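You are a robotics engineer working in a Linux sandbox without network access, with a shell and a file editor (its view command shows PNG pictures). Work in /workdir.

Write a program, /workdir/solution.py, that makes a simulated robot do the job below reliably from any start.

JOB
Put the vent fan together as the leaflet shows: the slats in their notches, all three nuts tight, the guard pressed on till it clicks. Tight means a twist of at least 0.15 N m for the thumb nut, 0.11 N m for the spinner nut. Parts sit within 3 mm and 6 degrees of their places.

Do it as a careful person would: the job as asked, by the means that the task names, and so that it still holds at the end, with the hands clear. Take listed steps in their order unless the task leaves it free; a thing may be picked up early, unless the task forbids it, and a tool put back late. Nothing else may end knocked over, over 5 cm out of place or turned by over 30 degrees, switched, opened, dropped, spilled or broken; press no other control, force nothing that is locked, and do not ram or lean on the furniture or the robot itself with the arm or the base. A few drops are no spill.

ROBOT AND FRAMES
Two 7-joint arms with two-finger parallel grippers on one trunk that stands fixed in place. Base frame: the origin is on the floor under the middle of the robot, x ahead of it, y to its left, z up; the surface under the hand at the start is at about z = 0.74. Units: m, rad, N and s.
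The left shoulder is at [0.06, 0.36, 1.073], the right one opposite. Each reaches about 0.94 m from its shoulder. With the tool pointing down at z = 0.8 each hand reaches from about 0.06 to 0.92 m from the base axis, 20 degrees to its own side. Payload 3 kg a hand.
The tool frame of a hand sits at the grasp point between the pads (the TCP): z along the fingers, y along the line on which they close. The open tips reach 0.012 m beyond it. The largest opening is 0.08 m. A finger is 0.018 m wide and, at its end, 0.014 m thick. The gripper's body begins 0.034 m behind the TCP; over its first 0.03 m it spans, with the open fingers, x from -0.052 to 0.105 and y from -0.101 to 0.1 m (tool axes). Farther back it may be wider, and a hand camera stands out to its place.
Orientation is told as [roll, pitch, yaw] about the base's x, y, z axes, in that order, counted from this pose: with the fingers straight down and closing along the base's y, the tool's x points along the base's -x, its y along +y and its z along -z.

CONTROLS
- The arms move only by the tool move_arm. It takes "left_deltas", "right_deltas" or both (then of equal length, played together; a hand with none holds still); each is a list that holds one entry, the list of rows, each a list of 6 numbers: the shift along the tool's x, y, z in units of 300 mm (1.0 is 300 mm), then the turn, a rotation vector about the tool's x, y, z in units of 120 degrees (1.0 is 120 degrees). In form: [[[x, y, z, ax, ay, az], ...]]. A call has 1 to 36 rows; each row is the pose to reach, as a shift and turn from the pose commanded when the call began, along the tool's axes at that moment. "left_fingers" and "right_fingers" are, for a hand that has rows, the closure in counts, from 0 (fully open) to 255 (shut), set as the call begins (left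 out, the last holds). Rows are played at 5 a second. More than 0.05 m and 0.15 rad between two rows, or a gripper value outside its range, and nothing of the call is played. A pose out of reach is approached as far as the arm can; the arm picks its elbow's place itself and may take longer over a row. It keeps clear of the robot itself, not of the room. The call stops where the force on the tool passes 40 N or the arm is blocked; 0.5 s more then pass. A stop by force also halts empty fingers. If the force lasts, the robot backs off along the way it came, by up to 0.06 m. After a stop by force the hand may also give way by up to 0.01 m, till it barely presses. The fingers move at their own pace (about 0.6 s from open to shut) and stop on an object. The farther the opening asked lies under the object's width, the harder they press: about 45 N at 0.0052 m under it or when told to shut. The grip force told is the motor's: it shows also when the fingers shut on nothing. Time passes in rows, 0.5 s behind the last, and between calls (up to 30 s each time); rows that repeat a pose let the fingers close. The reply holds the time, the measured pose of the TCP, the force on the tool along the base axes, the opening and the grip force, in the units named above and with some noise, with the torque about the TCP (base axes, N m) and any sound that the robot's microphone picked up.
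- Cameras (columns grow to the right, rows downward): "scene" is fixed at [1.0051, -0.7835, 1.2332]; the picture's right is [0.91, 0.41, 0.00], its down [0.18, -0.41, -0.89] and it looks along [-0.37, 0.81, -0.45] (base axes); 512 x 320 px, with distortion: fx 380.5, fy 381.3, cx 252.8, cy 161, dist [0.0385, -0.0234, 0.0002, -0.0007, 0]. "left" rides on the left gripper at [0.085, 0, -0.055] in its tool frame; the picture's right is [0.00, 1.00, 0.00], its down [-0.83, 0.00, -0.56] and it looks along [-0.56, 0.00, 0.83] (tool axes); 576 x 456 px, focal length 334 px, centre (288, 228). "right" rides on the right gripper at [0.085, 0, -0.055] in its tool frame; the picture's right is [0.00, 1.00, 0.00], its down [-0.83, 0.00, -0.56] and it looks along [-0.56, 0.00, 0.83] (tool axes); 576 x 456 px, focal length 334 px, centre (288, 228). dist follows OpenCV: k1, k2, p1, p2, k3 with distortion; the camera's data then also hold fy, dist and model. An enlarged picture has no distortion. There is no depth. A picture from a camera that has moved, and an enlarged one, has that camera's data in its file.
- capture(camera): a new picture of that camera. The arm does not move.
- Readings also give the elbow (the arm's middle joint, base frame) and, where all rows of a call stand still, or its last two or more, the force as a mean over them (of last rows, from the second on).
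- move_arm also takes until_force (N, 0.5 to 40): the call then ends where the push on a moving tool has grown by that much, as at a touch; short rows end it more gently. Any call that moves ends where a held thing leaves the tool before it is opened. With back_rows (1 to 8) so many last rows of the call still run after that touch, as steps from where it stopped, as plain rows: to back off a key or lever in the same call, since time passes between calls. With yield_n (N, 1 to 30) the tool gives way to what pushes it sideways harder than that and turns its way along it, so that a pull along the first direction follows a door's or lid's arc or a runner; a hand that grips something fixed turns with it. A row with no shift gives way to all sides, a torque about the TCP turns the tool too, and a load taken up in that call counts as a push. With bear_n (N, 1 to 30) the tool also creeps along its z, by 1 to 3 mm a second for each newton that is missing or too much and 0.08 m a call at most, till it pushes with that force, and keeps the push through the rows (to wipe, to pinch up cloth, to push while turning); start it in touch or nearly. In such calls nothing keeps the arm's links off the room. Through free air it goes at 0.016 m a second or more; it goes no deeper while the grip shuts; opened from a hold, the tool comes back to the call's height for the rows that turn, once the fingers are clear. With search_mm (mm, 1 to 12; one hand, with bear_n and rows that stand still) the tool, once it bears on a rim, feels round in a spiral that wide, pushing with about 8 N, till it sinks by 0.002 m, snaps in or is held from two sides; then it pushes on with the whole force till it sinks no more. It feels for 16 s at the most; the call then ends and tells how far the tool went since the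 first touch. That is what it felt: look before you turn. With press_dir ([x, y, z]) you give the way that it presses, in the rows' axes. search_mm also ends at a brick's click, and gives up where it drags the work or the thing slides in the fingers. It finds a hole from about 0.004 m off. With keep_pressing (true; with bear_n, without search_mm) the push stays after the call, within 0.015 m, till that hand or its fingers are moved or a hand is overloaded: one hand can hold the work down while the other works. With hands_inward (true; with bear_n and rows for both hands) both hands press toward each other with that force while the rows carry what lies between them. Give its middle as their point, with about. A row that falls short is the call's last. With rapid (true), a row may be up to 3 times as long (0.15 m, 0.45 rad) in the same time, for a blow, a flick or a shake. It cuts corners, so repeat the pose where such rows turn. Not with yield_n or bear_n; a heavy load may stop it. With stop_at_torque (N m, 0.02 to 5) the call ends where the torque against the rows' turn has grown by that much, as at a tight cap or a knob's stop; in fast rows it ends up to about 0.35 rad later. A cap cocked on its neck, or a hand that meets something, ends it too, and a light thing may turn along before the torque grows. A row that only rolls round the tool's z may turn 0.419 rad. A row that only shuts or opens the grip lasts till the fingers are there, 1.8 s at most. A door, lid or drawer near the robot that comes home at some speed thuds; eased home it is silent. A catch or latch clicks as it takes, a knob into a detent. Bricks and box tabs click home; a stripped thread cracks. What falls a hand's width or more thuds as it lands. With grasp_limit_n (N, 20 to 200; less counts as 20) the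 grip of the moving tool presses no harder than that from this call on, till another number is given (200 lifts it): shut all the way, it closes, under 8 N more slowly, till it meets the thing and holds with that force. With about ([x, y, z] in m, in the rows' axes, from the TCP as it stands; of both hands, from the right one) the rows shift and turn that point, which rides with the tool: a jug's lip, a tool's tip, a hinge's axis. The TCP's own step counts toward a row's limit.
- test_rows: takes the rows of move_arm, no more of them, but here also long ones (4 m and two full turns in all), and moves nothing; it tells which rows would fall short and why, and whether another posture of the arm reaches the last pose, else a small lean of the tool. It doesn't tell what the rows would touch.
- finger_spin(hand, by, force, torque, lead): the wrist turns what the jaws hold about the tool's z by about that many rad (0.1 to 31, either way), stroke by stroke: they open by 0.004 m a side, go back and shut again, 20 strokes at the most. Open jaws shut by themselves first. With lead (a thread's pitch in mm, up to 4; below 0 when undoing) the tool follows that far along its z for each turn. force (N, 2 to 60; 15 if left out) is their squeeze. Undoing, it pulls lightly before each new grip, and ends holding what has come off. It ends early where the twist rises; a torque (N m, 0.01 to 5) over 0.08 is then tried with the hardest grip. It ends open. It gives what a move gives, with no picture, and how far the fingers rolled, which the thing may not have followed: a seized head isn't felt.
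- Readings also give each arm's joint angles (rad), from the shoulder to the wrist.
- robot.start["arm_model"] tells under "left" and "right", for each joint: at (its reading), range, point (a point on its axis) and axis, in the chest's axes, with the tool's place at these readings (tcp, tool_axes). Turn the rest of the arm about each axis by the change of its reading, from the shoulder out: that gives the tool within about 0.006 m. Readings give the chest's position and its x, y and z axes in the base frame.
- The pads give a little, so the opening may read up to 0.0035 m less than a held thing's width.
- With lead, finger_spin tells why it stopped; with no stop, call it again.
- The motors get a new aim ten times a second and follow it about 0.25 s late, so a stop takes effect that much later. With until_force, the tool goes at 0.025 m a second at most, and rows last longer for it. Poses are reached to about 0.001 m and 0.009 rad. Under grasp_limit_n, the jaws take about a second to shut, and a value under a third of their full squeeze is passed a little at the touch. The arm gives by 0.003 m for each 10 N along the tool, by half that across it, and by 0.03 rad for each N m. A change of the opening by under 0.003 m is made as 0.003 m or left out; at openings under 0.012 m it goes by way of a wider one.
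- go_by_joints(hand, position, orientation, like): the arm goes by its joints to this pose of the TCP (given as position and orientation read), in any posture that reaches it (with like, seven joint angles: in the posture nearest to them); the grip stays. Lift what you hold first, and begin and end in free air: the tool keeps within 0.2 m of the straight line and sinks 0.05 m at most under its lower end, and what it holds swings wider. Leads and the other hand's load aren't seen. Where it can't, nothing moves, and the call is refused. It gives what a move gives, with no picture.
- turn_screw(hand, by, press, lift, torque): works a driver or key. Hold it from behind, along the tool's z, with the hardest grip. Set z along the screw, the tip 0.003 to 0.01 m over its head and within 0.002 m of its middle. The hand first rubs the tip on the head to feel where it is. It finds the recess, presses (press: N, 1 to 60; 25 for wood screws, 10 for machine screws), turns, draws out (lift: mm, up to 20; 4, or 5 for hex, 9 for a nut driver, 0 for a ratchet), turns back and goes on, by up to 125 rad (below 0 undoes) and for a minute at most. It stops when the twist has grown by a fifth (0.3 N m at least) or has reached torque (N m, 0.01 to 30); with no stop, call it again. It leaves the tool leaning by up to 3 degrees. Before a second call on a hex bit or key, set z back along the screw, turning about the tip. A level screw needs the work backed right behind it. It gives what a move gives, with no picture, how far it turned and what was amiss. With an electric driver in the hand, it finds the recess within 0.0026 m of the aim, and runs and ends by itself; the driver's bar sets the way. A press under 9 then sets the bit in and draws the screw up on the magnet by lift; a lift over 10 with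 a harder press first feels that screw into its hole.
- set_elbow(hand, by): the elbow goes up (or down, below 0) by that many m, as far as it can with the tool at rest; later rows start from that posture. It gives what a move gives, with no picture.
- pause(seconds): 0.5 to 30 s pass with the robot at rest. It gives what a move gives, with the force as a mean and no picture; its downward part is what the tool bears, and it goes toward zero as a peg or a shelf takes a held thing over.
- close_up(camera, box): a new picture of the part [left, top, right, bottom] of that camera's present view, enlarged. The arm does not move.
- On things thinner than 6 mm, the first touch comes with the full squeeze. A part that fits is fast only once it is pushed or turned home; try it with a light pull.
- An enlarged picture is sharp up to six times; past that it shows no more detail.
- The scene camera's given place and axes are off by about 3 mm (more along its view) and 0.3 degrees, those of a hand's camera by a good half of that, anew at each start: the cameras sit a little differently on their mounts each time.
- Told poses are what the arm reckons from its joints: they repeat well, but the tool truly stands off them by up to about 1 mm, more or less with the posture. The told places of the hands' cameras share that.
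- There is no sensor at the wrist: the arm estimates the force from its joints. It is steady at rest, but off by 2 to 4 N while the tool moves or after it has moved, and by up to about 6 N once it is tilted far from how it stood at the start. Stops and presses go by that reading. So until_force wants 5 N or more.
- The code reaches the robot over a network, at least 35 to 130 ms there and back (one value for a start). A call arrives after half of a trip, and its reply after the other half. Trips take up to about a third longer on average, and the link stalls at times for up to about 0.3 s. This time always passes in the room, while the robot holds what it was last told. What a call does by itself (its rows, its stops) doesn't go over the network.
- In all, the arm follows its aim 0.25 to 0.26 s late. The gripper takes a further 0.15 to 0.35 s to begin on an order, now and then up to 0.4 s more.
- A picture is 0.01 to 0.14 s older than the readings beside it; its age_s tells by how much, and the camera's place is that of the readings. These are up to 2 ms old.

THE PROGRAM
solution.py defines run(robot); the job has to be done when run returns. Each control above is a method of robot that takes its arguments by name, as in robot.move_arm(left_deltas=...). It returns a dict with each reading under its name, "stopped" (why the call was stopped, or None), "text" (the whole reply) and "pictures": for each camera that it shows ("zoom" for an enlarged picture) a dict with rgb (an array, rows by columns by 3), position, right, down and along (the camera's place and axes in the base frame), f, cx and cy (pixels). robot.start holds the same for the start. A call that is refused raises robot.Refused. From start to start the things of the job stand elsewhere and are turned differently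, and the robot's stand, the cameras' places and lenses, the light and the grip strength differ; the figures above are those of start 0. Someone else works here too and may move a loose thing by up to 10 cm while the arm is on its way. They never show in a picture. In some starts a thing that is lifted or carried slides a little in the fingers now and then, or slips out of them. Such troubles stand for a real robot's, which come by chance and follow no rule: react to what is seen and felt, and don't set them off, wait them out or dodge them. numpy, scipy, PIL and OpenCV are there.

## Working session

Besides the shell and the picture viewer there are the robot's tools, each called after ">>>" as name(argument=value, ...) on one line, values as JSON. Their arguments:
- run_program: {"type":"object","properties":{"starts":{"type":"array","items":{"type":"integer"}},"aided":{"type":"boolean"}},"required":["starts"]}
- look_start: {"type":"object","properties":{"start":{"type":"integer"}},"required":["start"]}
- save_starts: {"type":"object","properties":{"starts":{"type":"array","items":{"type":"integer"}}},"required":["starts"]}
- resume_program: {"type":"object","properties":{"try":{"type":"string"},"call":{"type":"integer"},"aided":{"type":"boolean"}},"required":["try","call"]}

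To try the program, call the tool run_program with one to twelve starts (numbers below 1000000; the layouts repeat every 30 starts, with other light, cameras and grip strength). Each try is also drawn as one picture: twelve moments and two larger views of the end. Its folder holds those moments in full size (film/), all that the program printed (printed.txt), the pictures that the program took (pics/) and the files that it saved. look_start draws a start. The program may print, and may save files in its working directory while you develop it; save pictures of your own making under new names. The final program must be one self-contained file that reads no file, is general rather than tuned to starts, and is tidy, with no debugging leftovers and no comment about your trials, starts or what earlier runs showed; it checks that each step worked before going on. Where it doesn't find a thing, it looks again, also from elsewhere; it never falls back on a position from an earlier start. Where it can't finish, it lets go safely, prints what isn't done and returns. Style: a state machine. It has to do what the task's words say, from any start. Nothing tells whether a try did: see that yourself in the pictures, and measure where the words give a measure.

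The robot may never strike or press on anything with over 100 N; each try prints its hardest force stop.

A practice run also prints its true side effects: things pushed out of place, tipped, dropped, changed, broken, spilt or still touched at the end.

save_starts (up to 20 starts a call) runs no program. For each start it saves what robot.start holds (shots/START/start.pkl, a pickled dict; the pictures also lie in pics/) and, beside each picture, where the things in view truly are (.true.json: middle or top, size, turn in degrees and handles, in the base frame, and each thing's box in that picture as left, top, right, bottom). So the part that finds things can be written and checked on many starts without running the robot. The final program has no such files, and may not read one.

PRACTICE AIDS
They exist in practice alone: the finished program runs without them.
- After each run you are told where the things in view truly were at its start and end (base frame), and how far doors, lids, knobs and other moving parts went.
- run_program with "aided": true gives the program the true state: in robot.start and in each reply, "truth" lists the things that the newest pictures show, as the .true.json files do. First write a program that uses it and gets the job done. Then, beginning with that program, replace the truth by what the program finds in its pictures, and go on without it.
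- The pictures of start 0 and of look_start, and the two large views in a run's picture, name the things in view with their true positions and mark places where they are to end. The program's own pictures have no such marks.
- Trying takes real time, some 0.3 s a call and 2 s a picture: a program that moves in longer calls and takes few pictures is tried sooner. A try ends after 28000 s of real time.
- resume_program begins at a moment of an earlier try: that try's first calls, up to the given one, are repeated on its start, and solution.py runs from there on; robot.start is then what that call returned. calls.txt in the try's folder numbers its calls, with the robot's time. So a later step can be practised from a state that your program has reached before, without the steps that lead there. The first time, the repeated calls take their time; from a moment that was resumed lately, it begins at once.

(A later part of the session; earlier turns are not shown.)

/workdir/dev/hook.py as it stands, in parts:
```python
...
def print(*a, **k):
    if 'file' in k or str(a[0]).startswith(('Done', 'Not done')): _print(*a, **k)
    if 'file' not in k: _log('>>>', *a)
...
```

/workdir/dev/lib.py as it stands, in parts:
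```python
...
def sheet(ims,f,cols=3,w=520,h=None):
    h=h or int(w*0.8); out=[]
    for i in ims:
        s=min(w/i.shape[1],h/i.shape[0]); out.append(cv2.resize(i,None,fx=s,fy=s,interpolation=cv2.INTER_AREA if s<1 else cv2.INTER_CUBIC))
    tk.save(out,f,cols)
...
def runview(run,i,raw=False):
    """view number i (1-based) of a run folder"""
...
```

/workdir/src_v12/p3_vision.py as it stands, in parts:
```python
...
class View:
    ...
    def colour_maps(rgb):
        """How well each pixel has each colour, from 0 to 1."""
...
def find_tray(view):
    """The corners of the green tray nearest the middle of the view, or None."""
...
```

>>> run_program(starts=[143,163,413,415,403,402,416,400,401,404,405,406])

```text
start 143: the program ran to its end; ended at 1016 s after 701 calls; force stops 0; side effects: none; picture: runs/054_start143/film.png
truly, at the start (base frame, m): louvre frame middle [0.76, -0.08, 0.755], turned 90.0 degrees; louvre slat middle [0.813, 0.088, 0.749], turned 176.0 degrees; louvre slat middle [0.817, 0.143, 0.749], turned 176.0 degrees; louvre slat middle [0.821, 0.198, 0.749], turned 176.0 degrees; louvre slat middle [0.825, 0.252, 0.749], turned 176.0 degrees; motor housing middle [0.683, -0.351, 0.78], turned 87.0 degrees; fan wheel middle [0.676, 0.249, 0.755], turned 86.0 degrees; thumb nut middle [0.812, -0.432, 0.752], turned 87.0 degrees; thumb nut middle [0.815, -0.362, 0.752], turned 87.0 degrees; spinner nut middle [0.819, -0.287, 0.753], turned 87.0 degrees; finger guard middle [0.667, 0.121, 0.765], turned 86.0 degrees; fan leaflet middle [0.47, -0.08, 0.873], turned 90.0 degrees; slat tray middle [0.751, 0.175, 0.747], turned 86.0 degrees; fan housing tray middle [0.731, -0.353, 0.747], turned 87.0 degrees
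truly, at the end (base frame, m): louvre frame middle [0.71, -0.095, 0.755], turned -151.0 degrees; louvre slat middle [0.69, -0.059, 0.751], turned -151.0 degrees; louvre slat middle [0.704, -0.083, 0.751], turned -151.0 degrees; louvre slat middle [0.717, -0.108, 0.751], turned -151.0 degrees; louvre slat middle [0.731, -0.133, 0.751], turned -151.0 degrees; motor housing middle [0.71, -0.094, 0.792], turned -151.0 degrees; fan wheel middle [0.71, -0.094, 0.807], turned 67.0 degrees; thumb nut middle [0.685, -0.185, 0.768], turned 75.0 degrees; thumb nut middle [0.736, -0.005, 0.768], turned -120.0 degrees; spinner nut middle [0.71, -0.094, 0.827], turned 148.0 degrees; finger guard middle [0.71, -0.094, 0.835], turned 86.0 degrees; fan housing tray middle [0.731, -0.353, 0.747], turned 87.0 degrees; slat tray middle [0.751, 0.175, 0.747], turned 86.0 degrees; fan leaflet middle [0.47, -0.08, 0.873], turned 90.0 degrees
Done.

start 163: the program ran to its end; ended at 1076 s after 706 calls; force stops 0; side effects: none; picture: runs/054_start163/film.png
truly, at the start (base frame, m): louvre frame middle [0.685, -0.075, 0.755], turned 84.0 degrees; louvre slat middle [0.832, 0.174, 0.749], turned -176.0 degrees; louvre slat middle [0.828, 0.229, 0.749], turned -176.0 degrees; louvre slat middle [0.824, 0.283, 0.749], turned -176.0 degrees; louvre slat middle [0.82, 0.338, 0.749], turned -176.0 degrees; motor housing middle [0.679, -0.319, 0.78], turned 91.0 degrees; fan wheel middle [0.674, 0.313, 0.755], turned 94.0 degrees; thumb nut middle [0.814, -0.391, 0.752], turned 91.0 degrees; thumb nut middle [0.812, -0.321, 0.752], turned 91.0 degrees; spinner nut middle [0.811, -0.246, 0.753], turned 91.0 degrees; finger guard middle [0.683, 0.185, 0.765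], turned 94.0 degrees; fan leaflet middle [0.461, -0.022, 0.873], turned 90.0 degrees; slat tray middle [0.758, 0.251, 0.747], turned 94.0 degrees
truly, at the end (base frame, m): louvre frame middle [0.699, -0.042, 0.755], turned -149.0 degrees; louvre slat middle [0.678, -0.006, 0.751], turned -149.0 degrees; louvre slat middle [0.693, -0.03, 0.751], turned -149.0 degrees; louvre slat middle [0.707, -0.054, 0.751], turned -149.0 degrees; louvre slat middle [0.722, -0.078, 0.751], turned -149.0 degrees; motor housing middle [0.698, -0.041, 0.792], turned -149.0 degrees; fan wheel middle [0.698, -0.041, 0.807], turned 82.0 degrees; thumb nut middle [0.677, -0.132, 0.768], turned 86.0 degrees; thumb nut middle [0.722, 0.049, 0.768], turned -95.0 degrees; spinner nut middle [0.698, -0.041, 0.827], turned 159.0 degrees; finger guard middle [0.698, -0.041, 0.835], turned 94.0 degrees; fan housing tray middle [0.727, -0.317, 0.747], turned 91.0 degrees; slat tray middle [0.758, 0.251, 0.747], turned 94.0 degrees
Done.

start 413: the program ran to its end; ended at 1093 s after 745 calls; force stops 0; side effects: none; picture: runs/054_start413/film.png
truly, at the start (base frame, m): louvre frame middle [0.76, -0.08, 0.755], turned 90.0 degrees; louvre slat middle [0.813, 0.088, 0.749], turned 176.0 degrees; louvre slat middle [0.817, 0.143, 0.749], turned 176.0 degrees; louvre slat middle [0.821, 0.198, 0.749], turned 176.0 degrees; louvre slat middle [0.825, 0.252, 0.749], turned 176.0 degrees; motor housing middle [0.683, -0.351, 0.78], turned 87.0 degrees; fan wheel middle [0.676, 0.249, 0.755], turned 86.0 degrees; thumb nut middle [0.812, -0.432, 0.752], turned 87.0 degrees; thumb nut middle [0.815, -0.362, 0.752], turned 87.0 degrees; spinner nut middle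 [0.819, -0.287, 0.753], turned 87.0 degrees; finger guard middle [0.667, 0.121, 0.765], turned 86.0 degrees; fan leaflet middle [0.47, -0.08, 0.873], turned 90.0 degrees; fan housing tray middle [0.731, -0.353, 0.747], turned 87.0 degrees; slat tray middle [0.751, 0.175, 0.747], turned 86.0 degrees
truly, at the end (base frame, m): louvre frame middle [0.707, -0.094, 0.755], turned -148.0 degrees; louvre slat middle [0.686, -0.058, 0.751], turned -148.0 degrees; louvre slat middle [0.7, -0.082, 0.751], turned -148.0 degrees; louvre slat middle [0.715, -0.106, 0.751], turned -148.0 degrees; louvre slat middle [0.729, -0.13, 0.751], turned -148.0 degrees; motor housing middle [0.708, -0.094, 0.792], turned -149.0 degrees; fan wheel middle [0.708, -0.094, 0.807], turned 74.0 degrees; thumb nut middle [0.685, -0.185, 0.768], turned 74.0 degrees; thumb nut middle [0.729, -0.003, 0.768], turned -103.0 degrees; spinner nut middle [0.708, -0.094, 0.827], turned 156.0 degrees; finger guard middle [0.708, -0.094, 0.835], turned 85.0 degrees; fan housing tray middle [0.731, -0.353, 0.747], turned 87.0 degrees; slat tray middle [0.751, 0.175, 0.747], turned 86.0 degrees; fan leaflet middle [0.47, -0.08, 0.873], turned 90.0 degrees
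Done.

start 415: the program ran to its end; ended at 1046 s after 720 calls; force stops 0; side effects: none; picture: runs/054_start415/film.png
truly, at the start (base frame, m): louvre frame middle [0.678, -0.101, 0.755], turned 91.0 degrees; louvre slat middle [0.784, 0.07, 0.749], turned -175.0 degrees; louvre slat middle [0.779, 0.124, 0.749], turned -175.0 degrees; louvre slat middle [0.775, 0.179, 0.749], turned -175.0 degrees; louvre slat middle [0.77, 0.234, 0.749], turned -175.0 degrees; motor housing middle [0.642, -0.395, 0.78], turned 90.0 degrees; fan wheel middle [0.623, 0.206, 0.755], turned 95.0 degrees; thumb nut middle [0.775, -0.47, 0.752], turned 90.0 degrees; thumb nut middle [0.775, -0.4, 0.752], turned 90.0 degrees; spinner nut middle [0.775, -0.325, 0.753], turned 90.0 degrees; finger guard middle [0.635, 0.079, 0.765], turned 95.0 degrees; fan leaflet middle [0.412, -0.128, 0.873], turned 91.0 degrees; fan housing tray middle [0.69, -0.395, 0.747], turned 90.0 degrees; slat tray middle [0.709, 0.146, 0.747], turned 95.0 degrees
truly, at the end (base frame, m): louvre frame middle [0.651, -0.135, 0.755], turned -167.0 degrees; louvre slat middle [0.642, -0.095, 0.751], turned -167.0 degrees; louvre slat middle [0.654, -0.15, 0.751], turned -167.0 degrees; louvre slat middle [0.648, -0.122, 0.751], turned -167.0 degrees; louvre slat middle [0.661, -0.177, 0.751], turned -167.0 degrees; motor housing middle [0.651, -0.136, 0.792], turned -167.0 degrees; fan wheel middle [0.651, -0.136, 0.807], turned 66.0 degrees; thumb nut middle [0.601, -0.214, 0.768], turned 57.0 degrees; thumb nut middle [0.7, -0.056, 0.768], turned -120.0 degrees; spinner nut middle [0.651, -0.136, 0.827], turned 137.0 degrees; finger guard middle [0.651, -0.136, 0.835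], turned 88.0 degrees; fan housing tray middle [0.69, -0.395, 0.747], turned 90.0 degrees; fan leaflet middle [0.412, -0.128, 0.873], turned 91.0 degrees; slat tray middle [0.709, 0.145, 0.747], turned 95.0 degrees
Done.

start 403: the program ran to its end; ended at 1053 s after 726 calls; force stops 0; side effects: none; picture: runs/054_start403/film.png
truly, at the start (base frame, m): louvre frame middle [0.685, -0.075, 0.755], turned 84.0 degrees; louvre slat middle [0.832, 0.174, 0.749], turned -176.0 degrees; louvre slat middle [0.828, 0.229, 0.749], turned -176.0 degrees; louvre slat middle [0.824, 0.283, 0.749], turned -176.0 degrees; louvre slat middle [0.82, 0.338, 0.749], turned -176.0 degrees; motor housing middle [0.679, -0.319, 0.78], turned 91.0 degrees; fan wheel middle [0.674, 0.313, 0.755], turned 94.0 degrees; thumb nut middle [0.814, -0.391, 0.752], turned 91.0 degrees; thumb nut middle [0.812, -0.321, 0.752], turned 91.0 degrees; spinner nut middle [0.811, -0.246, 0.753], turned 91.0 degrees; finger guard middle [0.683, 0.185, 0.765], turned 94.0 degrees; fan leaflet middle [0.461, -0.022, 0.873], turned 90.0 degrees; fan housing tray middle [0.727, -0.317, 0.747], turned 91.0 degrees; slat tray middle [0.758, 0.251, 0.747], turned 94.0 degrees
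truly, at the end (base frame, m): louvre frame middle [0.7, -0.043, 0.755], turned -149.0 degrees; louvre slat middle [0.679, -0.007, 0.751], turned -149.0 degrees; louvre slat middle [0.693, -0.031, 0.751], turned -149.0 degrees; louvre slat middle [0.708, -0.055, 0.751], turned -149.0 degrees; louvre slat middle [0.722, -0.079, 0.751], turned -149.0 degrees; motor housing middle [0.7, -0.043, 0.792], turned -149.0 degrees; fan wheel middle [0.7, -0.043, 0.807], turned 81.0 degrees; thumb nut middle [0.678, -0.133, 0.768], turned 78.0 degrees; thumb nut middle [0.723, 0.048, 0.768], turned -95.0 degrees; spinner nut middle [0.7, -0.043, 0.827], turned 157.0 degrees; finger guard middle [0.7, -0.043, 0.835], turned 95.0 degrees; fan housing tray middle [0.727, -0.317, 0.747], turned 91.0 degrees; slat tray middle [0.758, 0.251, 0.747], turned 94.0 degrees
Done.

start 402: the program ran to its end; ended at 1047 s after 696 calls; force stops 0; side effects: none; picture: runs/054_start402/film.png
truly, at the start (base frame, m): louvre frame middle [0.735, -0.021, 0.755], turned 96.0 degrees; louvre slat middle [0.827, 0.163, 0.749], turned 180.0 degrees; louvre slat middle [0.827, 0.218, 0.749], turned 180.0 degrees; louvre slat middle [0.827, 0.273, 0.749], turned 180.0 degrees; louvre slat middle [0.827, 0.328, 0.749], turned 180.0 degrees; motor housing middle [0.69, -0.297, 0.78], turned 90.0 degrees; fan wheel middle [0.679, 0.315, 0.755], turned 90.0 degrees; thumb nut middle [0.823, -0.372, 0.752], turned 90.0 degrees; thumb nut middle [0.823, -0.302, 0.752], turned 90.0 degrees; spinner nut middle [0.823, -0.227, 0.753], turned 90.0 degrees; finger guard middle [0.679, 0.187, 0.765], turned 90.0 degrees; fan leaflet middle [0.467, -0.058, 0.873], turned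 91.0 degrees; fan housing tray middle [0.738, -0.297, 0.747], turned 90.0 degrees; slat tray middle [0.759, 0.246, 0.747], turned 90.0 degrees
truly, at the end (base frame, m): louvre frame middle [0.705, -0.028, 0.755], turned -151.0 degrees; louvre slat middle [0.684, 0.008, 0.751], turned -151.0 degrees; louvre slat middle [0.698, -0.017, 0.751], turned -151.0 degrees; louvre slat middle [0.712, -0.041, 0.751], turned -151.0 degrees; louvre slat middle [0.725, -0.065, 0.751], turned -151.0 degrees; motor housing middle [0.705, -0.027, 0.792], turned -151.0 degrees; fan wheel middle [0.705, -0.026, 0.807], turned 73.0 degrees; thumb nut middle [0.678, -0.118, 0.768], turned 90.0 degrees; thumb nut middle [0.731, 0.061, 0.768], turned -103.0 degrees; spinner nut middle [0.705, -0.027, 0.827], turned 151.0 degrees; finger guard middle [0.705, -0.027, 0.835], turned 90.0 degrees; fan housing tray middle [0.738, -0.297, 0.747], turned 90.0 degrees; slat tray middle [0.759, 0.246, 0.747], turned 90.0 degrees; fan leaflet middle [0.467, -0.058, 0.873], turned 91.0 degrees
Done.

start 416: the program ran to its end; ended at 1155 s after 756 calls; force stops 0; side effects: none; picture: runs/054_start416/film.png
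truly, at the start (base frame, m): louvre frame middle [0.694, -0.069, 0.755], turned 93.0 degrees; louvre slat middle [0.76, 0.101, 0.749], turned 175.0 degrees; louvre slat middle [0.765, 0.156, 0.749], turned 175.0 degrees; louvre slat middle [0.769, 0.211, 0.749], turned 175.0 degrees; louvre slat middle [0.773, 0.265, 0.749], turned 175.0 degrees; motor housing middle [0.626, -0.361, 0.78], turned 90.0 degrees; fan wheel middle [0.625, 0.263, 0.755], turned 85.0 degrees; thumb nut middle [0.759, -0.436, 0.752], turned 90.0 degrees; thumb nut middle [0.759, -0.366, 0.752], turned 90.0 degrees; spinner nut middle [0.759, -0.291, 0.753], turned 90.0 degrees; finger guard middle [0.614, 0.136, 0.765], turned 85.0 degrees; fan leaflet middle [0.42, -0.08, 0.873], turned 90.0 degrees; fan housing tray middle [0.674, -0.361, 0.747], turned 90.0 degrees; slat tray middle [0.699, 0.189, 0.747], turned 85.0 degrees
truly, at the end (base frame, m): louvre frame middle [0.659, -0.089, 0.755], turned -155.0 degrees; louvre slat middle [0.64, -0.052, 0.751], turned -155.0 degrees; louvre slat middle [0.652, -0.078, 0.751], turned -155.0 degrees; louvre slat middle [0.664, -0.103, 0.751], turned -155.0 degrees; louvre slat middle [0.676, -0.129, 0.751], turned -155.0 degrees; motor housing middle [0.659, -0.088, 0.792], turned -155.0 degrees; fan wheel middle [0.659, -0.088, 0.807], turned 67.0 degrees; thumb nut middle [0.627, -0.177, 0.768], turned 77.0 degrees; thumb nut middle [0.69, -0.001, 0.768], turned -101.0 degrees; spinner nut middle [0.659, -0.088, 0.827], turned 150.0 degrees; finger guard middle [0.659, -0.088, 0.835], turned 84.0 degrees; fan housing tray middle [0.674, -0.361, 0.747], turned 90.0 degrees; slat tray middle [0.699, 0.189, 0.747], turned 85.0 degrees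; fan leaflet middle [0.42, -0.08, 0.873], turned 90.0 degrees
Done.

start 400: the program ran to its end; ended at 1045 s after 697 calls; force stops 0; side effects: none; picture: runs/054_start400/film.png
truly, at the start (base frame, m): louvre frame middle [0.76, 0.07, 0.755], turned 90.0 degrees; louvre slat middle [0.809, 0.238, 0.749], turned 175.0 degrees; louvre slat middle [0.814, 0.293, 0.749], turned 175.0 degrees; louvre slat middle [0.818, 0.348, 0.749], turned 175.0 degrees; louvre slat middle [0.823, 0.402, 0.749], turned 175.0 degrees; motor housing middle [0.684, -0.212, 0.78], turned 87.0 degrees; fan wheel middle [0.674, 0.4, 0.755], turned 85.0 degrees; thumb nut middle [0.813, -0.294, 0.752], turned 87.0 degrees; thumb nut middle [0.817, -0.224, 0.752], turned 87.0 degrees; spinner nut middle [0.821, -0.149, 0.753], turned 87.0 degrees; finger guard middle [0.663, 0.273, 0.765], turned 85.0 degrees; fan leaflet middle [0.463, 0.061, 0.873], turned 92.0 degrees; fan housing tray middle [0.732, -0.214, 0.747], turned 87.0 degrees; slat tray middle [0.748, 0.326, 0.747], turned 85.0 degrees
truly, at the end (base frame, m): louvre frame middle [0.702, 0.054, 0.755], turned -145.0 degrees; louvre slat middle [0.679, 0.087, 0.751], turned -146.0 degrees; louvre slat middle [0.694, 0.064, 0.751], turned -146.0 degrees; louvre slat middle [0.71, 0.041, 0.751], turned -146.0 degrees; louvre slat middle [0.726, 0.018, 0.751], turned -145.0 degrees; motor housing middle [0.703, 0.054, 0.792], turned -145.0 degrees; fan wheel middle [0.703, 0.054, 0.807], turned 76.0 degrees; thumb nut middle [0.685, -0.038, 0.768], turned 79.0 degrees; thumb nut middle [0.719, 0.145, 0.768], turned -99.0 degrees; spinner nut middle [0.703, 0.054, 0.827], turned 158.0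 degrees; finger guard middle [0.703, 0.054, 0.835], turned 25.0 degrees; slat tray middle [0.748, 0.326, 0.747], turned 85.0 degrees; fan housing tray middle [0.732, -0.214, 0.747], turned 87.0 degrees; fan leaflet middle [0.463, 0.061, 0.873], turned 92.0 degrees
Done.

start 401: the program ran to its end; ended at 59 s after 90 calls; force stops 0; side effects: none; picture: runs/054_start401/film.png
truly, at the start (base frame, m): louvre frame middle [0.691, 0.044, 0.755], turned 95.0 degrees; louvre slat middle [0.764, 0.204, 0.749], turned -178.0 degrees; louvre slat middle [0.763, 0.259, 0.749], turned -178.0 degrees; louvre slat middle [0.761, 0.314, 0.749], turned -178.0 degrees; louvre slat middle [0.759, 0.369, 0.749], turned -178.0 degrees; motor housing middle [0.642, -0.256, 0.78], turned 90.0 degrees; fan wheel middle [0.612, 0.35, 0.755], turned 92.0 degrees; thumb nut middle [0.775, -0.331, 0.752], turned 90.0 degrees; thumb nut middle [0.775, -0.261, 0.752], turned 90.0 degrees; spinner nut middle [0.775, -0.186, 0.753], turned 90.0 degrees; finger guard middle [0.616, 0.222, 0.765], turned 92.0 degrees; fan leaflet middle [0.422, 0.002, 0.873], turned 89.0 degrees; fan housing tray middle [0.69, -0.256, 0.747], turned 90.0 degrees; slat tray middle [0.694, 0.284, 0.747], turned 92.0 degrees
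truly, at the end (base frame, m): louvre frame middle [0.691, 0.044, 0.755], turned 95.0 degrees; louvre slat middle [0.764, 0.204, 0.749], turned -178.0 degrees; louvre slat middle [0.763, 0.259, 0.749], turned -178.0 degrees; louvre slat middle [0.761, 0.314, 0.749], turned -178.0 degrees; louvre slat middle [0.759, 0.369, 0.749], turned -178.0 degrees; motor housing middle [0.642, -0.256, 0.78], turned 90.0 degrees; fan wheel middle [0.612, 0.35, 0.755], turned 92.0 degrees; thumb nut middle [0.775, -0.331, 0.752], turned 90.0 degrees; thumb nut middle [0.775, -0.261, 0.752], turned 90.0 degrees; spinner nut middle [0.775, -0.186, 0.753], turned 90.0 degrees; finger guard middle [0.616, 0.222, 0.765], turned 92.0 degrees; fan leaflet middle [0.422, 0.002, 0.873], turned 89.0 degrees; fan housing tray middle [0.69, -0.256, 0.747], turned 90.0 degrees; slat tray middle [0.694, 0.284, 0.747], turned 92.0 degrees
Not done: survey, slats, housing, thumb_nut, wheel, spinner, guard, finish

start 404: the program ran to its end; ended at 1057 s after 702 calls; force stops 0; side effects: none; picture: runs/054_start404/film.png
truly, at the start (base frame, m): louvre frame middle [0.6, 0.089, 0.755], turned 90.0 degrees; louvre slat middle [0.659, 0.268, 0.749], turned 179.0 degrees; louvre slat middle [0.66, 0.323, 0.749], turned 179.0 degrees; louvre slat middle [0.661, 0.378, 0.749], turned 179.0 degrees; louvre slat middle [0.663, 0.433, 0.749], turned 179.0 degrees; motor housing middle [0.527, -0.202, 0.78], turned 89.0 degrees; fan wheel middle [0.514, 0.422, 0.755], turned 89.0 degrees; thumb nut middle [0.659, -0.279, 0.752], turned 89.0 degrees; thumb nut middle [0.66, -0.209, 0.752], turned 89.0 degrees; spinner nut middle [0.661, -0.134, 0.753], turned 89.0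 degrees; finger guard middle [0.511, 0.294, 0.765], turned 89.0 degrees; fan leaflet middle [0.307, -0.004, 0.873], turned 90.0 degrees; fan housing tray middle [0.575, -0.203, 0.747], turned 89.0 degrees; slat tray middle [0.593, 0.352, 0.747], turned 89.0 degrees
truly, at the end (base frame, m): louvre frame middle [0.543, 0.067, 0.755], turned -150.0 degrees; louvre slat middle [0.523, 0.103, 0.751], turned -151.0 degrees; louvre slat middle [0.536, 0.078, 0.751], turned -150.0 degrees; louvre slat middle [0.55, 0.054, 0.751], turned -150.0 degrees; louvre slat middle [0.564, 0.029, 0.751], turned -150.0 degrees; motor housing middle [0.542, 0.067, 0.792], turned -151.0 degrees; fan wheel middle [0.543, 0.067, 0.807], turned 75.0 degrees; thumb nut middle [0.518, -0.023, 0.768], turned 71.0 degrees; thumb nut middle [0.568, 0.157, 0.768], turned -105.0 degrees; spinner nut middle [0.542, 0.067, 0.827], turned 155.0 degrees; finger guard middle [0.542, 0.067, 0.835], turned 89.0 degrees; slat tray middle [0.593, 0.352, 0.747], turned 89.0 degrees; fan housing tray middle [0.575, -0.203, 0.747], turned 89.0 degrees
Done.

start 405: the program ran to its end; ended at 1078 s after 717 calls; force stops 0; side effects: none; picture: runs/054_start405/film.png
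truly, at the start (base frame, m): louvre frame middle [0.567, 0.039, 0.755], turned 94.0 degrees; louvre slat middle [0.668, 0.208, 0.749], turned -178.0 degrees; louvre slat middle [0.667, 0.263, 0.749], turned -178.0 degrees; louvre slat middle [0.665, 0.318, 0.749], turned -178.0 degrees; louvre slat middle [0.664, 0.373, 0.749], turned -178.0 degrees; motor housing middle [0.537, -0.255, 0.78], turned 88.0 degrees; fan wheel middle [0.516, 0.354, 0.755], turned 92.0 degrees; thumb nut middle [0.667, -0.334, 0.752], turned 88.0 degrees; thumb nut middle [0.669, -0.264, 0.752], turned 88.0 degrees; spinner nut middle [0.672, -0.189, 0.753], turned 88.0 degrees; finger guard middle [0.52, 0.226, 0.765], turned 92.0 degrees; slat tray middle [0.598, 0.289, 0.747], turned 92.0 degrees; fan housing tray middle [0.585, -0.256, 0.747], turned 88.0 degrees; fan leaflet middle [0.315, 0.014, 0.873], turned 88.0 degrees
truly, at the end (base frame, m): louvre frame middle [0.55, 0.009, 0.755], turned -148.0 degrees; louvre slat middle [0.528, 0.044, 0.751], turned -148.0 degrees; louvre slat middle [0.543, 0.02, 0.751], turned -148.0 degrees; louvre slat middle [0.558, -0.004, 0.751], turned -148.0 degrees; louvre slat middle [0.572, -0.028, 0.751], turned -148.0 degrees; motor housing middle [0.551, 0.01, 0.792], turned -148.0 degrees; fan wheel middle [0.551, 0.01, 0.807], turned 81.0 degrees; thumb nut middle [0.529, -0.082, 0.768], turned 79.0 degrees; thumb nut middle [0.571, 0.1, 0.768], turned -94.0 degrees; spinner nut middle [0.551, 0.01, 0.827], turned 157.0 degrees; finger guard middle [0.551, 0.01, 0.835], turned 92.0 degrees; slat tray middle [0.598, 0.289, 0.747], turned 92.0 degrees; fan housing tray middle [0.585, -0.256, 0.747], turned 88.0 degrees
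Done.

start 406: the program ran to its end; ended at 1091 s after 728 calls; force stops 0; side effects: none; picture: runs/054_start406/film.png
truly, at the start (base frame, m): louvre frame middle [0.641, -0.066, 0.755], turned 95.0 degrees; louvre slat middle [0.718, 0.094, 0.749], turned 179.0 degrees; louvre slat middle [0.719, 0.149, 0.749], turned 179.0 degrees; louvre slat middle [0.721, 0.204, 0.749], turned 179.0 degrees; louvre slat middle [0.722, 0.259, 0.749], turned 179.0 degrees; motor housing middle [0.592, -0.345, 0.78], turned 90.0 degrees; fan wheel middle [0.574, 0.248, 0.755], turned 89.0 degrees; thumb nut middle [0.725, -0.42, 0.752], turned 90.0 degrees; thumb nut middle [0.725, -0.35, 0.752], turned 90.0 degrees; spinner nut middle [0.725, -0.275, 0.753], turned 90.0 degrees; finger guard middle [0.571, 0.12, 0.765], turned 89.0 degrees; fan housing tray middle [0.64, -0.345, 0.747], turned 90.0 degrees; fan leaflet middle [0.374, -0.092, 0.873], turned 91.0 degrees; slat tray middle [0.652, 0.178, 0.747], turned 89.0 degrees
truly, at the end (base frame, m): louvre frame middle [0.607, -0.089, 0.755], turned -147.0 degrees; louvre slat middle [0.585, -0.054, 0.751], turned -148.0 degrees; louvre slat middle [0.599, -0.078, 0.751], turned -147.0 degrees; louvre slat middle [0.63, -0.125, 0.751], turned -147.0 degrees; louvre slat middle [0.615, -0.102, 0.751], turned -148.0 degrees; motor housing middle [0.607, -0.088, 0.792], turned -148.0 degrees; fan wheel middle [0.607, -0.089, 0.807], turned 77.0 degrees; thumb nut middle [0.587, -0.18, 0.768], turned 87.0 degrees; thumb nut middle [0.627, 0.002, 0.768], turned -100.0 degrees; spinner nut middle [0.607, -0.088, 0.827], turned 158.0 degrees; finger guard middle [0.607, -0.088, 0.835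], turned 88.0 degrees; fan housing tray middle [0.64, -0.345, 0.747], turned 90.0 degrees; slat tray middle [0.652, 0.178, 0.747], turned 89.0 degrees; fan leaflet middle [0.374, -0.092, 0.873], turned 91.0 degrees
Done.
```

```bash
cd /workdir && grep -v "^ *[0-9]* move_arm" runs/054_start401/log.txt | cut -c1-220 | head -60; cat runs/054_start401/printed.txt | head -20; ls runs/054_start401/pics | head -20
```

```text
== survey
#1 move_a L t=0.9 n=2 {'left_fingers': 0} p=[416.5, 352.9, 1077.8] o=[0.0, 0.0, 0.0] F=[0.0, 0.0, 0.1] Tz=0.0 j=[0.031, -0.607, -0.01] w=1 op=79.9 g=0.1 
#2 move_a R t=2.1 n=3 {'right_fingers': 0} p=[481.1, -63.1, 1040.4] o=[0.0, 0.0, 0.0] F=[-1.7, 1.0, 0.5] Tz=-0.22 j=[0.536, -0.063, 0.077] w=2 op=79.9 g=0.2 
#3 move_a L t=3.9 n=6  p=[459.6, 219.3, 1050.5] o=[0.0, 0.0, -0.1] F=[-0.6, 2.4, 0.8] Tz=0.03 j=[0.143, -0.356, 0.188] w=3 op=79.9 g=0.0 
#4 move_a R t=5.6 n=6  p=[459.6, -220.3, 1049.6] o=[0.0, 0.0, 0.0] F=[-0.7, 0.9, 0.9] Tz=-0.07 j=[0.405, -0.351, -0.066] w=5 op=79.9 g=0.2 
#5 PIC 1 {'camera': 'left'}
   mount [2.5 1.8 0.7] 0.93
#6 PIC 2 {'camera': 'left'}
#7 PIC 3 {'camera': 'left'}
#8 PIC 4 {'camera': 'right'}
   mount [-3.   0.2  1.2] 0.91
#9 PIC 5 {'camera': 'right'}
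#10 PIC 6 {'camera': 'right'}
>>> survey: a tray is not in sight
== recover
== survey
#11 move_a L t=8.6 n=2 {'left_fingers': 0} p=[460.0, 219.8, 1049.7] o=[0.0, 0.0, -0.1] F=[0.6, 2.4, 1.9] Tz=0.03 j=[0.141, -0.354, 0.187] w=15 op=79.9 g=0.1 
#12 move_a R t=9.5 n=2 {'right_fingers': 0} p=[459.7, -220.0, 1049.7] o=[0.0, 0.0, 0.0] F=[-0.8, 0.6, 0.9] Tz=-0.07 j=[0.407, -0.351, -0.066] w=16 op=79.9 g=0.1 
#13 move_a L t=10.7 n=3  p=[509.9, 250.9, 1049.5] o=[0.0, 0.1, -0.1] F=[0.0, -0.2, 4.1] Tz=-0.02 j=[0.094, -0.229, 0.138] w=17 op=79.9 g=0.1 
#14 move_a R t=11.8 n=3  p=[510.5, -250.3, 1049.3] o=[0.0, 0.0, 0.0] F=[-1.5, 0.0, -0.2] Tz=-0.1 j=[0.367, -0.227, -0.124] w=18 op=79.9 g=0.0 
#15 PIC 7 {'camera': 'left'}
   mount [2.6 1.7 0.6] 0.88
#16 PIC 8 {'camera': 'left'}
#17 PIC 9 {'camera': 'left'}
#18 PIC 10 {'camera': 'right'}
   mount [-2.9  0.2  1.2] 0.89
#19 PIC 11 {'camera': 'right'}
#20 PIC 12 {'camera': 'right'}
>>> survey: a tray is not in sight
== recover
== survey
#21 move_a L t=15.0 n=2 {'left_fingers': 0} p=[509.7, 250.6, 1049.6] o=[0.0, 0.0, -0.1] F=[0.1, 0.1, 4.1] Tz=-0.03 j=[0.094, -0.23, 0.14] w=28 op=79.9 g=0.0 
#22 move_a R t=16.0 n=2 {'right_fingers': 0} p=[510.3, -250.0, 1049.4] o=[0.0, 0.0, 0.0] F=[-1.5, 0.0, -0.1] Tz=-0.1 j=[0.368, -0.229, -0.124] w=28 op=79.9 g=0.0 
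#23 move_a L t=17.3 n=4  p=[409.7, 219.9, 1049.6] o=[0.0, 0.0, 0.0] F=[0.8, 0.8, 1.6] Tz=0.01 j=[0.175, -0.517, 0.199] w=30 op=79.9 g=0.1 
#24 move_a R t=18.7 n=4  p=[409.8, -220.3, 1050.1] o=[0.0, -0.1, 0.0] F=[0.3, 0.4, -0.4] Tz=-0.26 j=[0.431, -0.508, -0.047] w=31 op=79.9 g=0.0 
#25 PIC 13 {'camera': 'left'}
   mount [2.5 1.7 0.6] 0.91
#26 PIC 14 {'camera': 'left'}
#27 PIC 15 {'camera': 'left'}
#28 PIC 16 {'camera': 'right'}
   mount [-2.9  0.2  1.1] 0.89
#29 PIC 17 {'camera': 'right'}
#30 PIC 18 {'camera': 'right'}
>>> survey: a tray is not in sight
== recover
== survey
#31 move_a L t=21.6 n=2 {'left_fingers': 0} p=[410.1, 219.9, 1049.6] o=[0.0, 0.0, -0.1] F=[1.1, 1.3, 1.5] Tz=0.06 j=[0.175, -0.515, 0.199] w=38 op=79.9 g=0.1 
#32 move_a R t=22.5 n=2 {'right_fingers': 0} p=[410.0, -220.1, 1050.2] o=[0.0, 0.0, 0.0] F=[0.2, 0.7, -0.1] Tz=-0.25 j=[0.431, -0.506, -0.049] w=39 op=79.9 g=0.1 
#33 move_a L t=23.7 n=3  p=[459.8, 250.3, 1049.9] o=[0.0, 0.1, -0.1] F=[0.6, 1.1, 1.9] Tz=0.12 j=[0.117, -0.382, 0.145] w=40 op=79.9 g=0.1 
#34 move_a R t=24.8 n=3  p=[460.1, -250.4, 1049.9] o=[0.0, 0.0, 0.1] F=[-1.5, 0.0, 0.4] Tz=-0.15 j=[0.387, -0.38, -0.115] w=41 op=79.9 g=0.1 
#35 PIC 19 {'camera': 'left'}
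   mount [2.5 1.6 0.6] 0.9
#36 PIC 20 {'camera': 'left'}
#37 PIC 21 {'camera': 'left'}
#38 PIC 22 {'camera': 'right'}
   mount [-2.9  0.2  1.2] 0.91
#39 PIC 23 {'camera': 'right'}
#40 PIC 24 {'camera': 'right'}
>>> survey: a tray is not in sight
== recover
Not done: survey, slats, housing, thumb_nut, wheel, spinner, guard, finish
000_left.json
000_left.png
000_right.json
000_right.png
000_scene.json
000_scene.png
006_left.json
006_left.png
007_left.json
007_left.png
008_left.json
008_left.png
009_right.json
009_right.png
010_right.json
010_right.png
011_right.json
011_right.png
017_left.json
017_left.png
```

```bash
cd /workdir && python dev/dig.py 054 2>&1 | cut -c1-200 | head -60
```

```text
054_start143 Done.
054_start163 Done.
054_start400 guard: guard has moved | Done.
054_start401 survey: a tray is not in sight x9 | Not done: survey, slats, housing, thumb_nut, wheel, spinner, gua
054_start402 Done.
054_start403 Done.
054_start404 Done.
054_start405 Done.
054_start406 slats: slat has moved | Done.
054_start413 slats: left arm was stopped: held thing left tool | Done.
054_start415 slats: slat has moved | Done.
054_start416 slats: slat has slid in fingers | slats: left arm was stopped: held thing left tool | Done.
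```

```bash
cd /workdir && cat > dev/g401.py <<'E'
exec(open('/workdir/dev/lib.py').read())
ims=[]
for i in (2,5,8,11):
    v=runview('054_start401',i); v.colours=v.colour_maps(np.float32(v.rgb))
    print(i,find_tray(v) is not None)
    ims+= [v.rgb, np.uint8(np.dstack([v.colours['green']*255]*3))]
sheet(ims,'/workdir/pics/g401.png',4,400)
E
python dev/g401.py
```

```text
2 False
5 True
8 False
11 True
```

View /workdir/pics/g401.png

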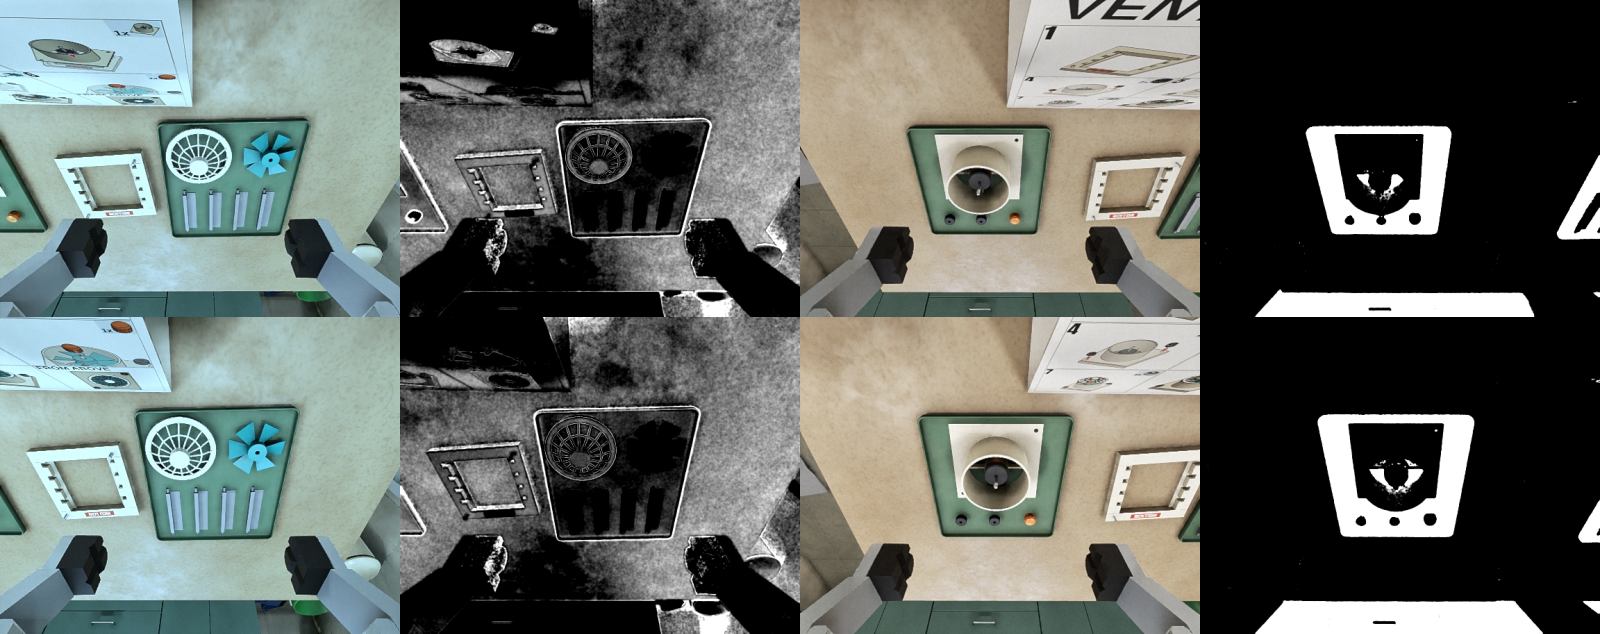

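>>> save_starts(starts=[1000,1001,1002,1003,1004,1005,1006,1007,1008,1009,1010,1011,1012,1013,1014,1015,1016,1017,1018,401])

```text
shots/1000: start.pkl, pics/000_scene.true.json, pics/000_right.true.json, pics/000_left.true.json
shots/1001: start.pkl, pics/000_scene.true.json, pics/000_right.true.json, pics/000_left.true.json
shots/1002: start.pkl, pics/000_scene.true.json, pics/000_right.true.json, pics/000_left.true.json
shots/1003: start.pkl, pics/000_scene.true.json, pics/000_right.true.json, pics/000_left.true.json
shots/1004: start.pkl, pics/000_scene.true.json, pics/000_right.true.json, pics/000_left.true.json
shots/1005: start.pkl, pics/000_scene.true.json, pics/000_right.true.json, pics/000_left.true.json
shots/1006: start.pkl, pics/000_scene.true.json, pics/000_right.true.json, pics/000_left.true.json
shots/1007: start.pkl, pics/000_scene.true.json, pics/000_right.true.json, pics/000_left.true.json
shots/1008: start.pkl, pics/000_scene.true.json, pics/000_right.true.json, pics/000_left.true.json
shots/1009: start.pkl, pics/000_scene.true.json, pics/000_right.true.json, pics/000_left.true.json
shots/1010: start.pkl, pics/000_scene.true.json, pics/000_right.true.json, pics/000_left.true.json
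shots/1011: start.pkl, pics/000_scene.true.json, pics/000_right.true.json, pics/000_left.true.json
shots/1012: start.pkl, pics/000_scene.true.json, pics/000_right.true.json, pics/000_left.true.json
shots/1013: start.pkl, pics/000_scene.true.json, pics/000_right.true.json, pics/000_left.true.json
shots/1014: start.pkl, pics/000_scene.true.json, pics/000_right.true.json, pics/000_left.true.json
shots/1015: start.pkl, pics/000_scene.true.json, pics/000_right.true.json, pics/000_left.true.json
shots/1016: start.pkl, pics/000_scene.true.json, pics/000_right.true.json, pics/000_left.true.json
shots/1017: start.pkl, pics/000_scene.true.json, pics/000_right.true.json, pics/000_left.true.json
shots/1018: start.pkl, pics/000_scene.true.json, pics/000_right.true.json, pics/000_left.true.json
shots/401: start.pkl, pics/000_scene.true.json, pics/000_right.true.json, pics/000_left.true.json
```

```bash
cd /workdir && cat dev/cast.py; ls shots | tr '\n' ' '; sed -n 1,45p src/p2_shapes.py; grep -n "def finger_shape" -A32 src/p2_shapes.py
```

```text
exec(open('/workdir/dev/lib.py').read())
import re
def raw(v,pts): return v.sample(cv2.GaussianBlur(np.float32(v.rgb),(0,0),0.7),v.project(pts)[0][None])[0]
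def wt(c):
    r,g,b=np.asarray(c,float).T; l=(r+g+b)/3+10
    return np.array([l,(r-b)/l/.03,(g-(r+b)/2)/l/.03]).T
D={}
for f in sorted(glob.glob('/workdir/runs/04[2-8]*/log.txt')+glob.glob('/workdir/runs/05*/log.txt')):
    run=f.split('/')[3]; L=open(f).read()
    m=re.search(r'find SLAT v=(\d+)',L); fr=re.search(r'find FRAME v=(\d+) \[(\S+) (\S+) \S+ \S+ \S+ (\S+)',L)
    if not m or not fr: continue
    P=[upright(float(a)*MM,float(b)*MM,TRAY_FLOOR,float(c)*DEG) for a,b,c in re.findall(r'\[(\S+) (\S+) 744\.\d \S+ \S+ (\S+) q=(?:1|0\.9)',re.search(r'find SLAT.*',L)[0])][:4]
    if '143' in run: P=[upright(x*MM,y*MM,TRAY_FLOOR,-4.1*DEG) for x,y in ((813,78.3),(816.9,133.3),(820.8,188.4),(825,243.4))]
    if not P: continue
    v=runview(run,int(m[1])); s=runview(run,int(fr[1]))
    if v is None or s is None: continue
    T=upright(float(fr[2])*MM,float(fr[3])*MM,TABLE,float(fr[4])*DEG)
    pts=carry(T,FRAME.spots[0][1]); pts=pts[s.sees(pts)]
    corners=find_tray(runview(run,int(fr[1])-1)); 
    xs, ys = np.linspace(corners.min(0), corners.max(0), 60).T
    u=runview(run,int(fr[1])-1); green = np.multiply(*u.flatten(u.colours["green"], xs, ys, TRAY_FLOOR)) > 0.5
    px=u.flatten(u.rgb, xs, ys, TRAY_FLOOR)[0][green].astype(float)
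    D[run]=dict(slat=np.median(np.vstack([raw(v,carry(p,SLAT.spots[0][1])) for p in P]),0),bal=v.bal,frame=np.median(raw(s,pts),0),tray=px,
                table=np.median(s.rgb.reshape(-1,3),0),P=P,view=int(m[1]),fv=int(fr[1]))
pickle.dump(D,open('/workdir/dev/cast.pkl','wb'))
A={k:wt([d[k] for d in D.values()]) for k in ('slat','frame','table')}
A['tray']=wt([d['tray'].mean(0) for d in D.values()])
now=wt([d['slat']*d['bal'] for d in D.values()]); print(len(D),'now',now.mean(0),now.std(0),now.min(0),now.max(0)); print('raw',A['slat'].mean(0),A['slat'].std(0))
for k in ('frame','table','tray'):
    for c,n in ((1,'warm'),(2,'tint')):
        x,y=A[k][:,c],A['slat'][:,c]; p=np.polyfit(x,y,1); r=y-np.polyval(p,x); print(k,n,'mean',x.mean().round(2),'slope',p[0].round(2),'res',r.std().round(2),np.abs(r).max().round(2),'diff',(y-x).std().round(2),(y-x).min().round(1),(y-x).max().round(1))
print(np.sort(now[:,1]).round(1))
0 1 10 1000 1001 1002 1003 1004 1005 1006 1007 1008 1009 1010 1011 1012 1013 1014 1015 1016 1017 1018 11 12 13 14 2 3 30 300 301 302 303 304 305 306 307 308 309 31 310 311 312 313 314 315 316 317 318 319 32 33 34 35 36 37 38 39 4 40 401 41 42 43 44 5 6 60 61 62 63 64 7 8 9 

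# ---------------------------------------------------------------- the things
# A part's origin is the middle of its underside. A hand's axes are the base's when it points down at yaw 0.

TABLE, TRAY_FLOOR, TRAY_RIM = 0.74, 0.744, 0.754
LEAFLET_SLOPE, LEAFLET_HEIGHT = 1.75, 0.266

# In the frame's axes, in mm: the notches' x, the studs' x and -y, and the heights at which the parts sit.
NOTCHES = (32, 4, -24, -52)
STUD = 66
SLAT_SEAT, HOUSING_SEAT, NUT_SEAT, WHEEL_SEAT, SPINNER_SEAT, GUARD_SEAT = 6, 16, 20, 56, 78, 74


def finger_shape(opening):
    shape = Shape(0.5)
    for side in (-1, 1):
        pad = side * opening / MM / 2
        shape.box(-9, 9, pad, pad + side * 14, -9, 6)
        shape.box(-10.5, 10.5, pad + side * 8, pad + side * 22, 4, 14)
        shape.box(-11, 11, pad + side * 10, pad + side * 28, 14, 40)
    return shape


def pad_shape():
    """The edges of the fully open fingers' pads."""
    shape = Shape(0.5)
    for side in (-1, 1):
        for x, z in ((-8.8, -8.77), (-8.8, 6.12), (8.8, 6.14)):
            shape.line((x, side * 42, z), (x, side * 47.5, z))
        shape.line((-8.8, side * 49.44, -7), (-8.8, side * 49.44, 5))
    return shape


def frame_shape():
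    """x points to the label."""
    shape = Shape(2.0)
    shape.rectangle(-80, 80, -80, 80, 16, wall=16)
    shape.rectangle(63.7, 75.5, -30, 30, 16.35)
    for side in (-1, 1):
        shape.line((side * 58.5, -54, 16), (side * 58.5, 54, 16))
        for x in NOTCHES:
            shape.line((x + 6, side * 56, 16), (x + 22, side * 56, 16))
            shape.line((x - 3, side * 65.3, 16), (x + 3, side * 65.3, 16))
        shape.box(side * 58.5, side * 80, -80, 80, 0, 16)
15:def finger_shape(opening):
16-    shape = Shape(0.5)
17-    for side in (-1, 1):
18-        pad = side * opening / MM / 2
19-        shape.box(-9, 9, pad, pad + side * 14, -9, 6)
20-        shape.box(-10.5, 10.5, pad + side * 8, pad + side * 22, 4, 14)
21-        shape.box(-11, 11, pad + side * 10, pad + side * 28, 14, 40)
22-    return shape
23-
24-
25-def pad_shape():
26-    """The edges of the fully open fingers' pads."""
27-    shape = Shape(0.5)
28-    for side in (-1, 1):
29-        for x, z in ((-8.8, -8.77), (-8.8, 6.12), (8.8, 6.14)):
30-            shape.line((x, side * 42, z), (x, side * 47.5, z))
31-        shape.line((-8.8, side * 49.44, -7), (-8.8, side * 49.44, 5))
32-    return shape
33-
34-
35-def frame_shape():
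36-    """x points to the label."""
37-    shape = Shape(2.0)
38-    shape.rectangle(-80, 80, -80, 80, 16, wall=16)
39-    shape.rectangle(63.7, 75.5, -30, 30, 16.35)
40-    for side in (-1, 1):
41-        shape.line((side * 58.5, -54, 16), (side * 58.5, 54, 16))
42-        for x in NOTCHES:
43-            shape.line((x + 6, side * 56, 16), (x + 22, side * 56, 16))
44-            shape.line((x - 3, side * 65.3, 16), (x + 3, side * 65.3, 16))
45-        shape.box(side * 58.5, side * 80, -80, 80, 0, 16)
46-        shape.box(-80, 80, side * 65.5, side * 80, 0, 16)
47-        shape.tube(2.5, 16, 30, x=side * STUD, y=-side * STUD)
```

>>> save_starts(starts=[1020,1021,1022,1023,1024,1025,1026,1027,1028,1029,1030,1031,1032,1033,1034,1035,1036,1037,1038,1039])

```text
shots/1020: start.pkl, pics/000_scene.true.json, pics/000_right.true.json, pics/000_left.true.json
shots/1021: start.pkl, pics/000_scene.true.json, pics/000_right.true.json, pics/000_left.true.json
shots/1022: start.pkl, pics/000_scene.true.json, pics/000_right.true.json, pics/000_left.true.json
shots/1023: start.pkl, pics/000_scene.true.json, pics/000_right.true.json, pics/000_left.true.json
shots/1024: start.pkl, pics/000_scene.true.json, pics/000_right.true.json, pics/000_left.true.json
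shots/1025: start.pkl, pics/000_scene.true.json, pics/000_right.true.json, pics/000_left.true.json
shots/1026: start.pkl, pics/000_scene.true.json, pics/000_right.true.json, pics/000_left.true.json
shots/1027: start.pkl, pics/000_scene.true.json, pics/000_right.true.json, pics/000_left.true.json
shots/1028: start.pkl, pics/000_scene.true.json, pics/000_right.true.json, pics/000_left.true.json
shots/1029: start.pkl, pics/000_scene.true.json, pics/000_right.true.json, pics/000_left.true.json
shots/1030: start.pkl, pics/000_scene.true.json, pics/000_right.true.json, pics/000_left.true.json
shots/1031: start.pkl, pics/000_scene.true.json, pics/000_right.true.json, pics/000_left.true.json
shots/1032: start.pkl, pics/000_scene.true.json, pics/000_right.true.json, pics/000_left.true.json
shots/1033: start.pkl, pics/000_scene.true.json, pics/000_right.true.json, pics/000_left.true.json
shots/1034: start.pkl, pics/000_scene.true.json, pics/000_right.true.json, pics/000_left.true.json
shots/1035: start.pkl, pics/000_scene.true.json, pics/000_right.true.json, pics/000_left.true.json
shots/1036: start.pkl, pics/000_scene.true.json, pics/000_right.true.json, pics/000_left.true.json
shots/1037: start.pkl, pics/000_scene.true.json, pics/000_right.true.json, pics/000_left.true.json
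shots/1038: start.pkl, pics/000_scene.true.json, pics/000_right.true.json, pics/000_left.true.json
shots/1039: start.pkl, pics/000_scene.true.json, pics/000_right.true.json, pics/000_left.true.json
```

```bash
cd /workdir && cat > dev/fing.py <<'E'
exec(open('/workdir/dev/lib.py').read())
ims=[]
for s,h in (('401','left'),('401','right'),('1003','left'),('1007','right')):
    im=np.array(Image.open(f'/workdir/shots/{s}/pics/000_{h}.png').convert('RGB')); ims.append(im)
sheet(ims,'/workdir/pics/fing.png',2,576,456)
print(open('/workdir/shots/401/pics/000_left.true.json').read()[:700])
E
python dev/fing.py
```

```text
{"time_s": 0.0, "things": [{"name": "louvre frame", "centre": [0.691, 0.044, 0.755], "size": [0.16, 0.16, 0.03], "yaw": 95.0, "tilt": 0, "foot_top_z": [0.74, 0.77], "box": [4, 230, 153, 321]}, {"name": "louvre slat", "centre": [0.764, 0.204, 0.749], "size": [0.128, 0.026, 0.01], "yaw": -178.0, "tilt": 0, "foot_top_z": [0.744, 0.753], "box": [180, 282, 209, 336]}, {"name": "louvre slat", "centre": [0.763, 0.259, 0.749], "size": [0.128, 0.026, 0.01], "yaw": -178.0, "tilt": 0, "foot_top_z": [0.744, 0.753], "box": [215, 281, 240, 336]}, {"name": "louvre slat", "centre": [0.761, 0.314, 0.749], "size": [0.128, 0.026, 0.01], "yaw": -178.0, "tilt": 0, "foot_top_z": [0.744, 0.753], "box": [250, 280, 
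```

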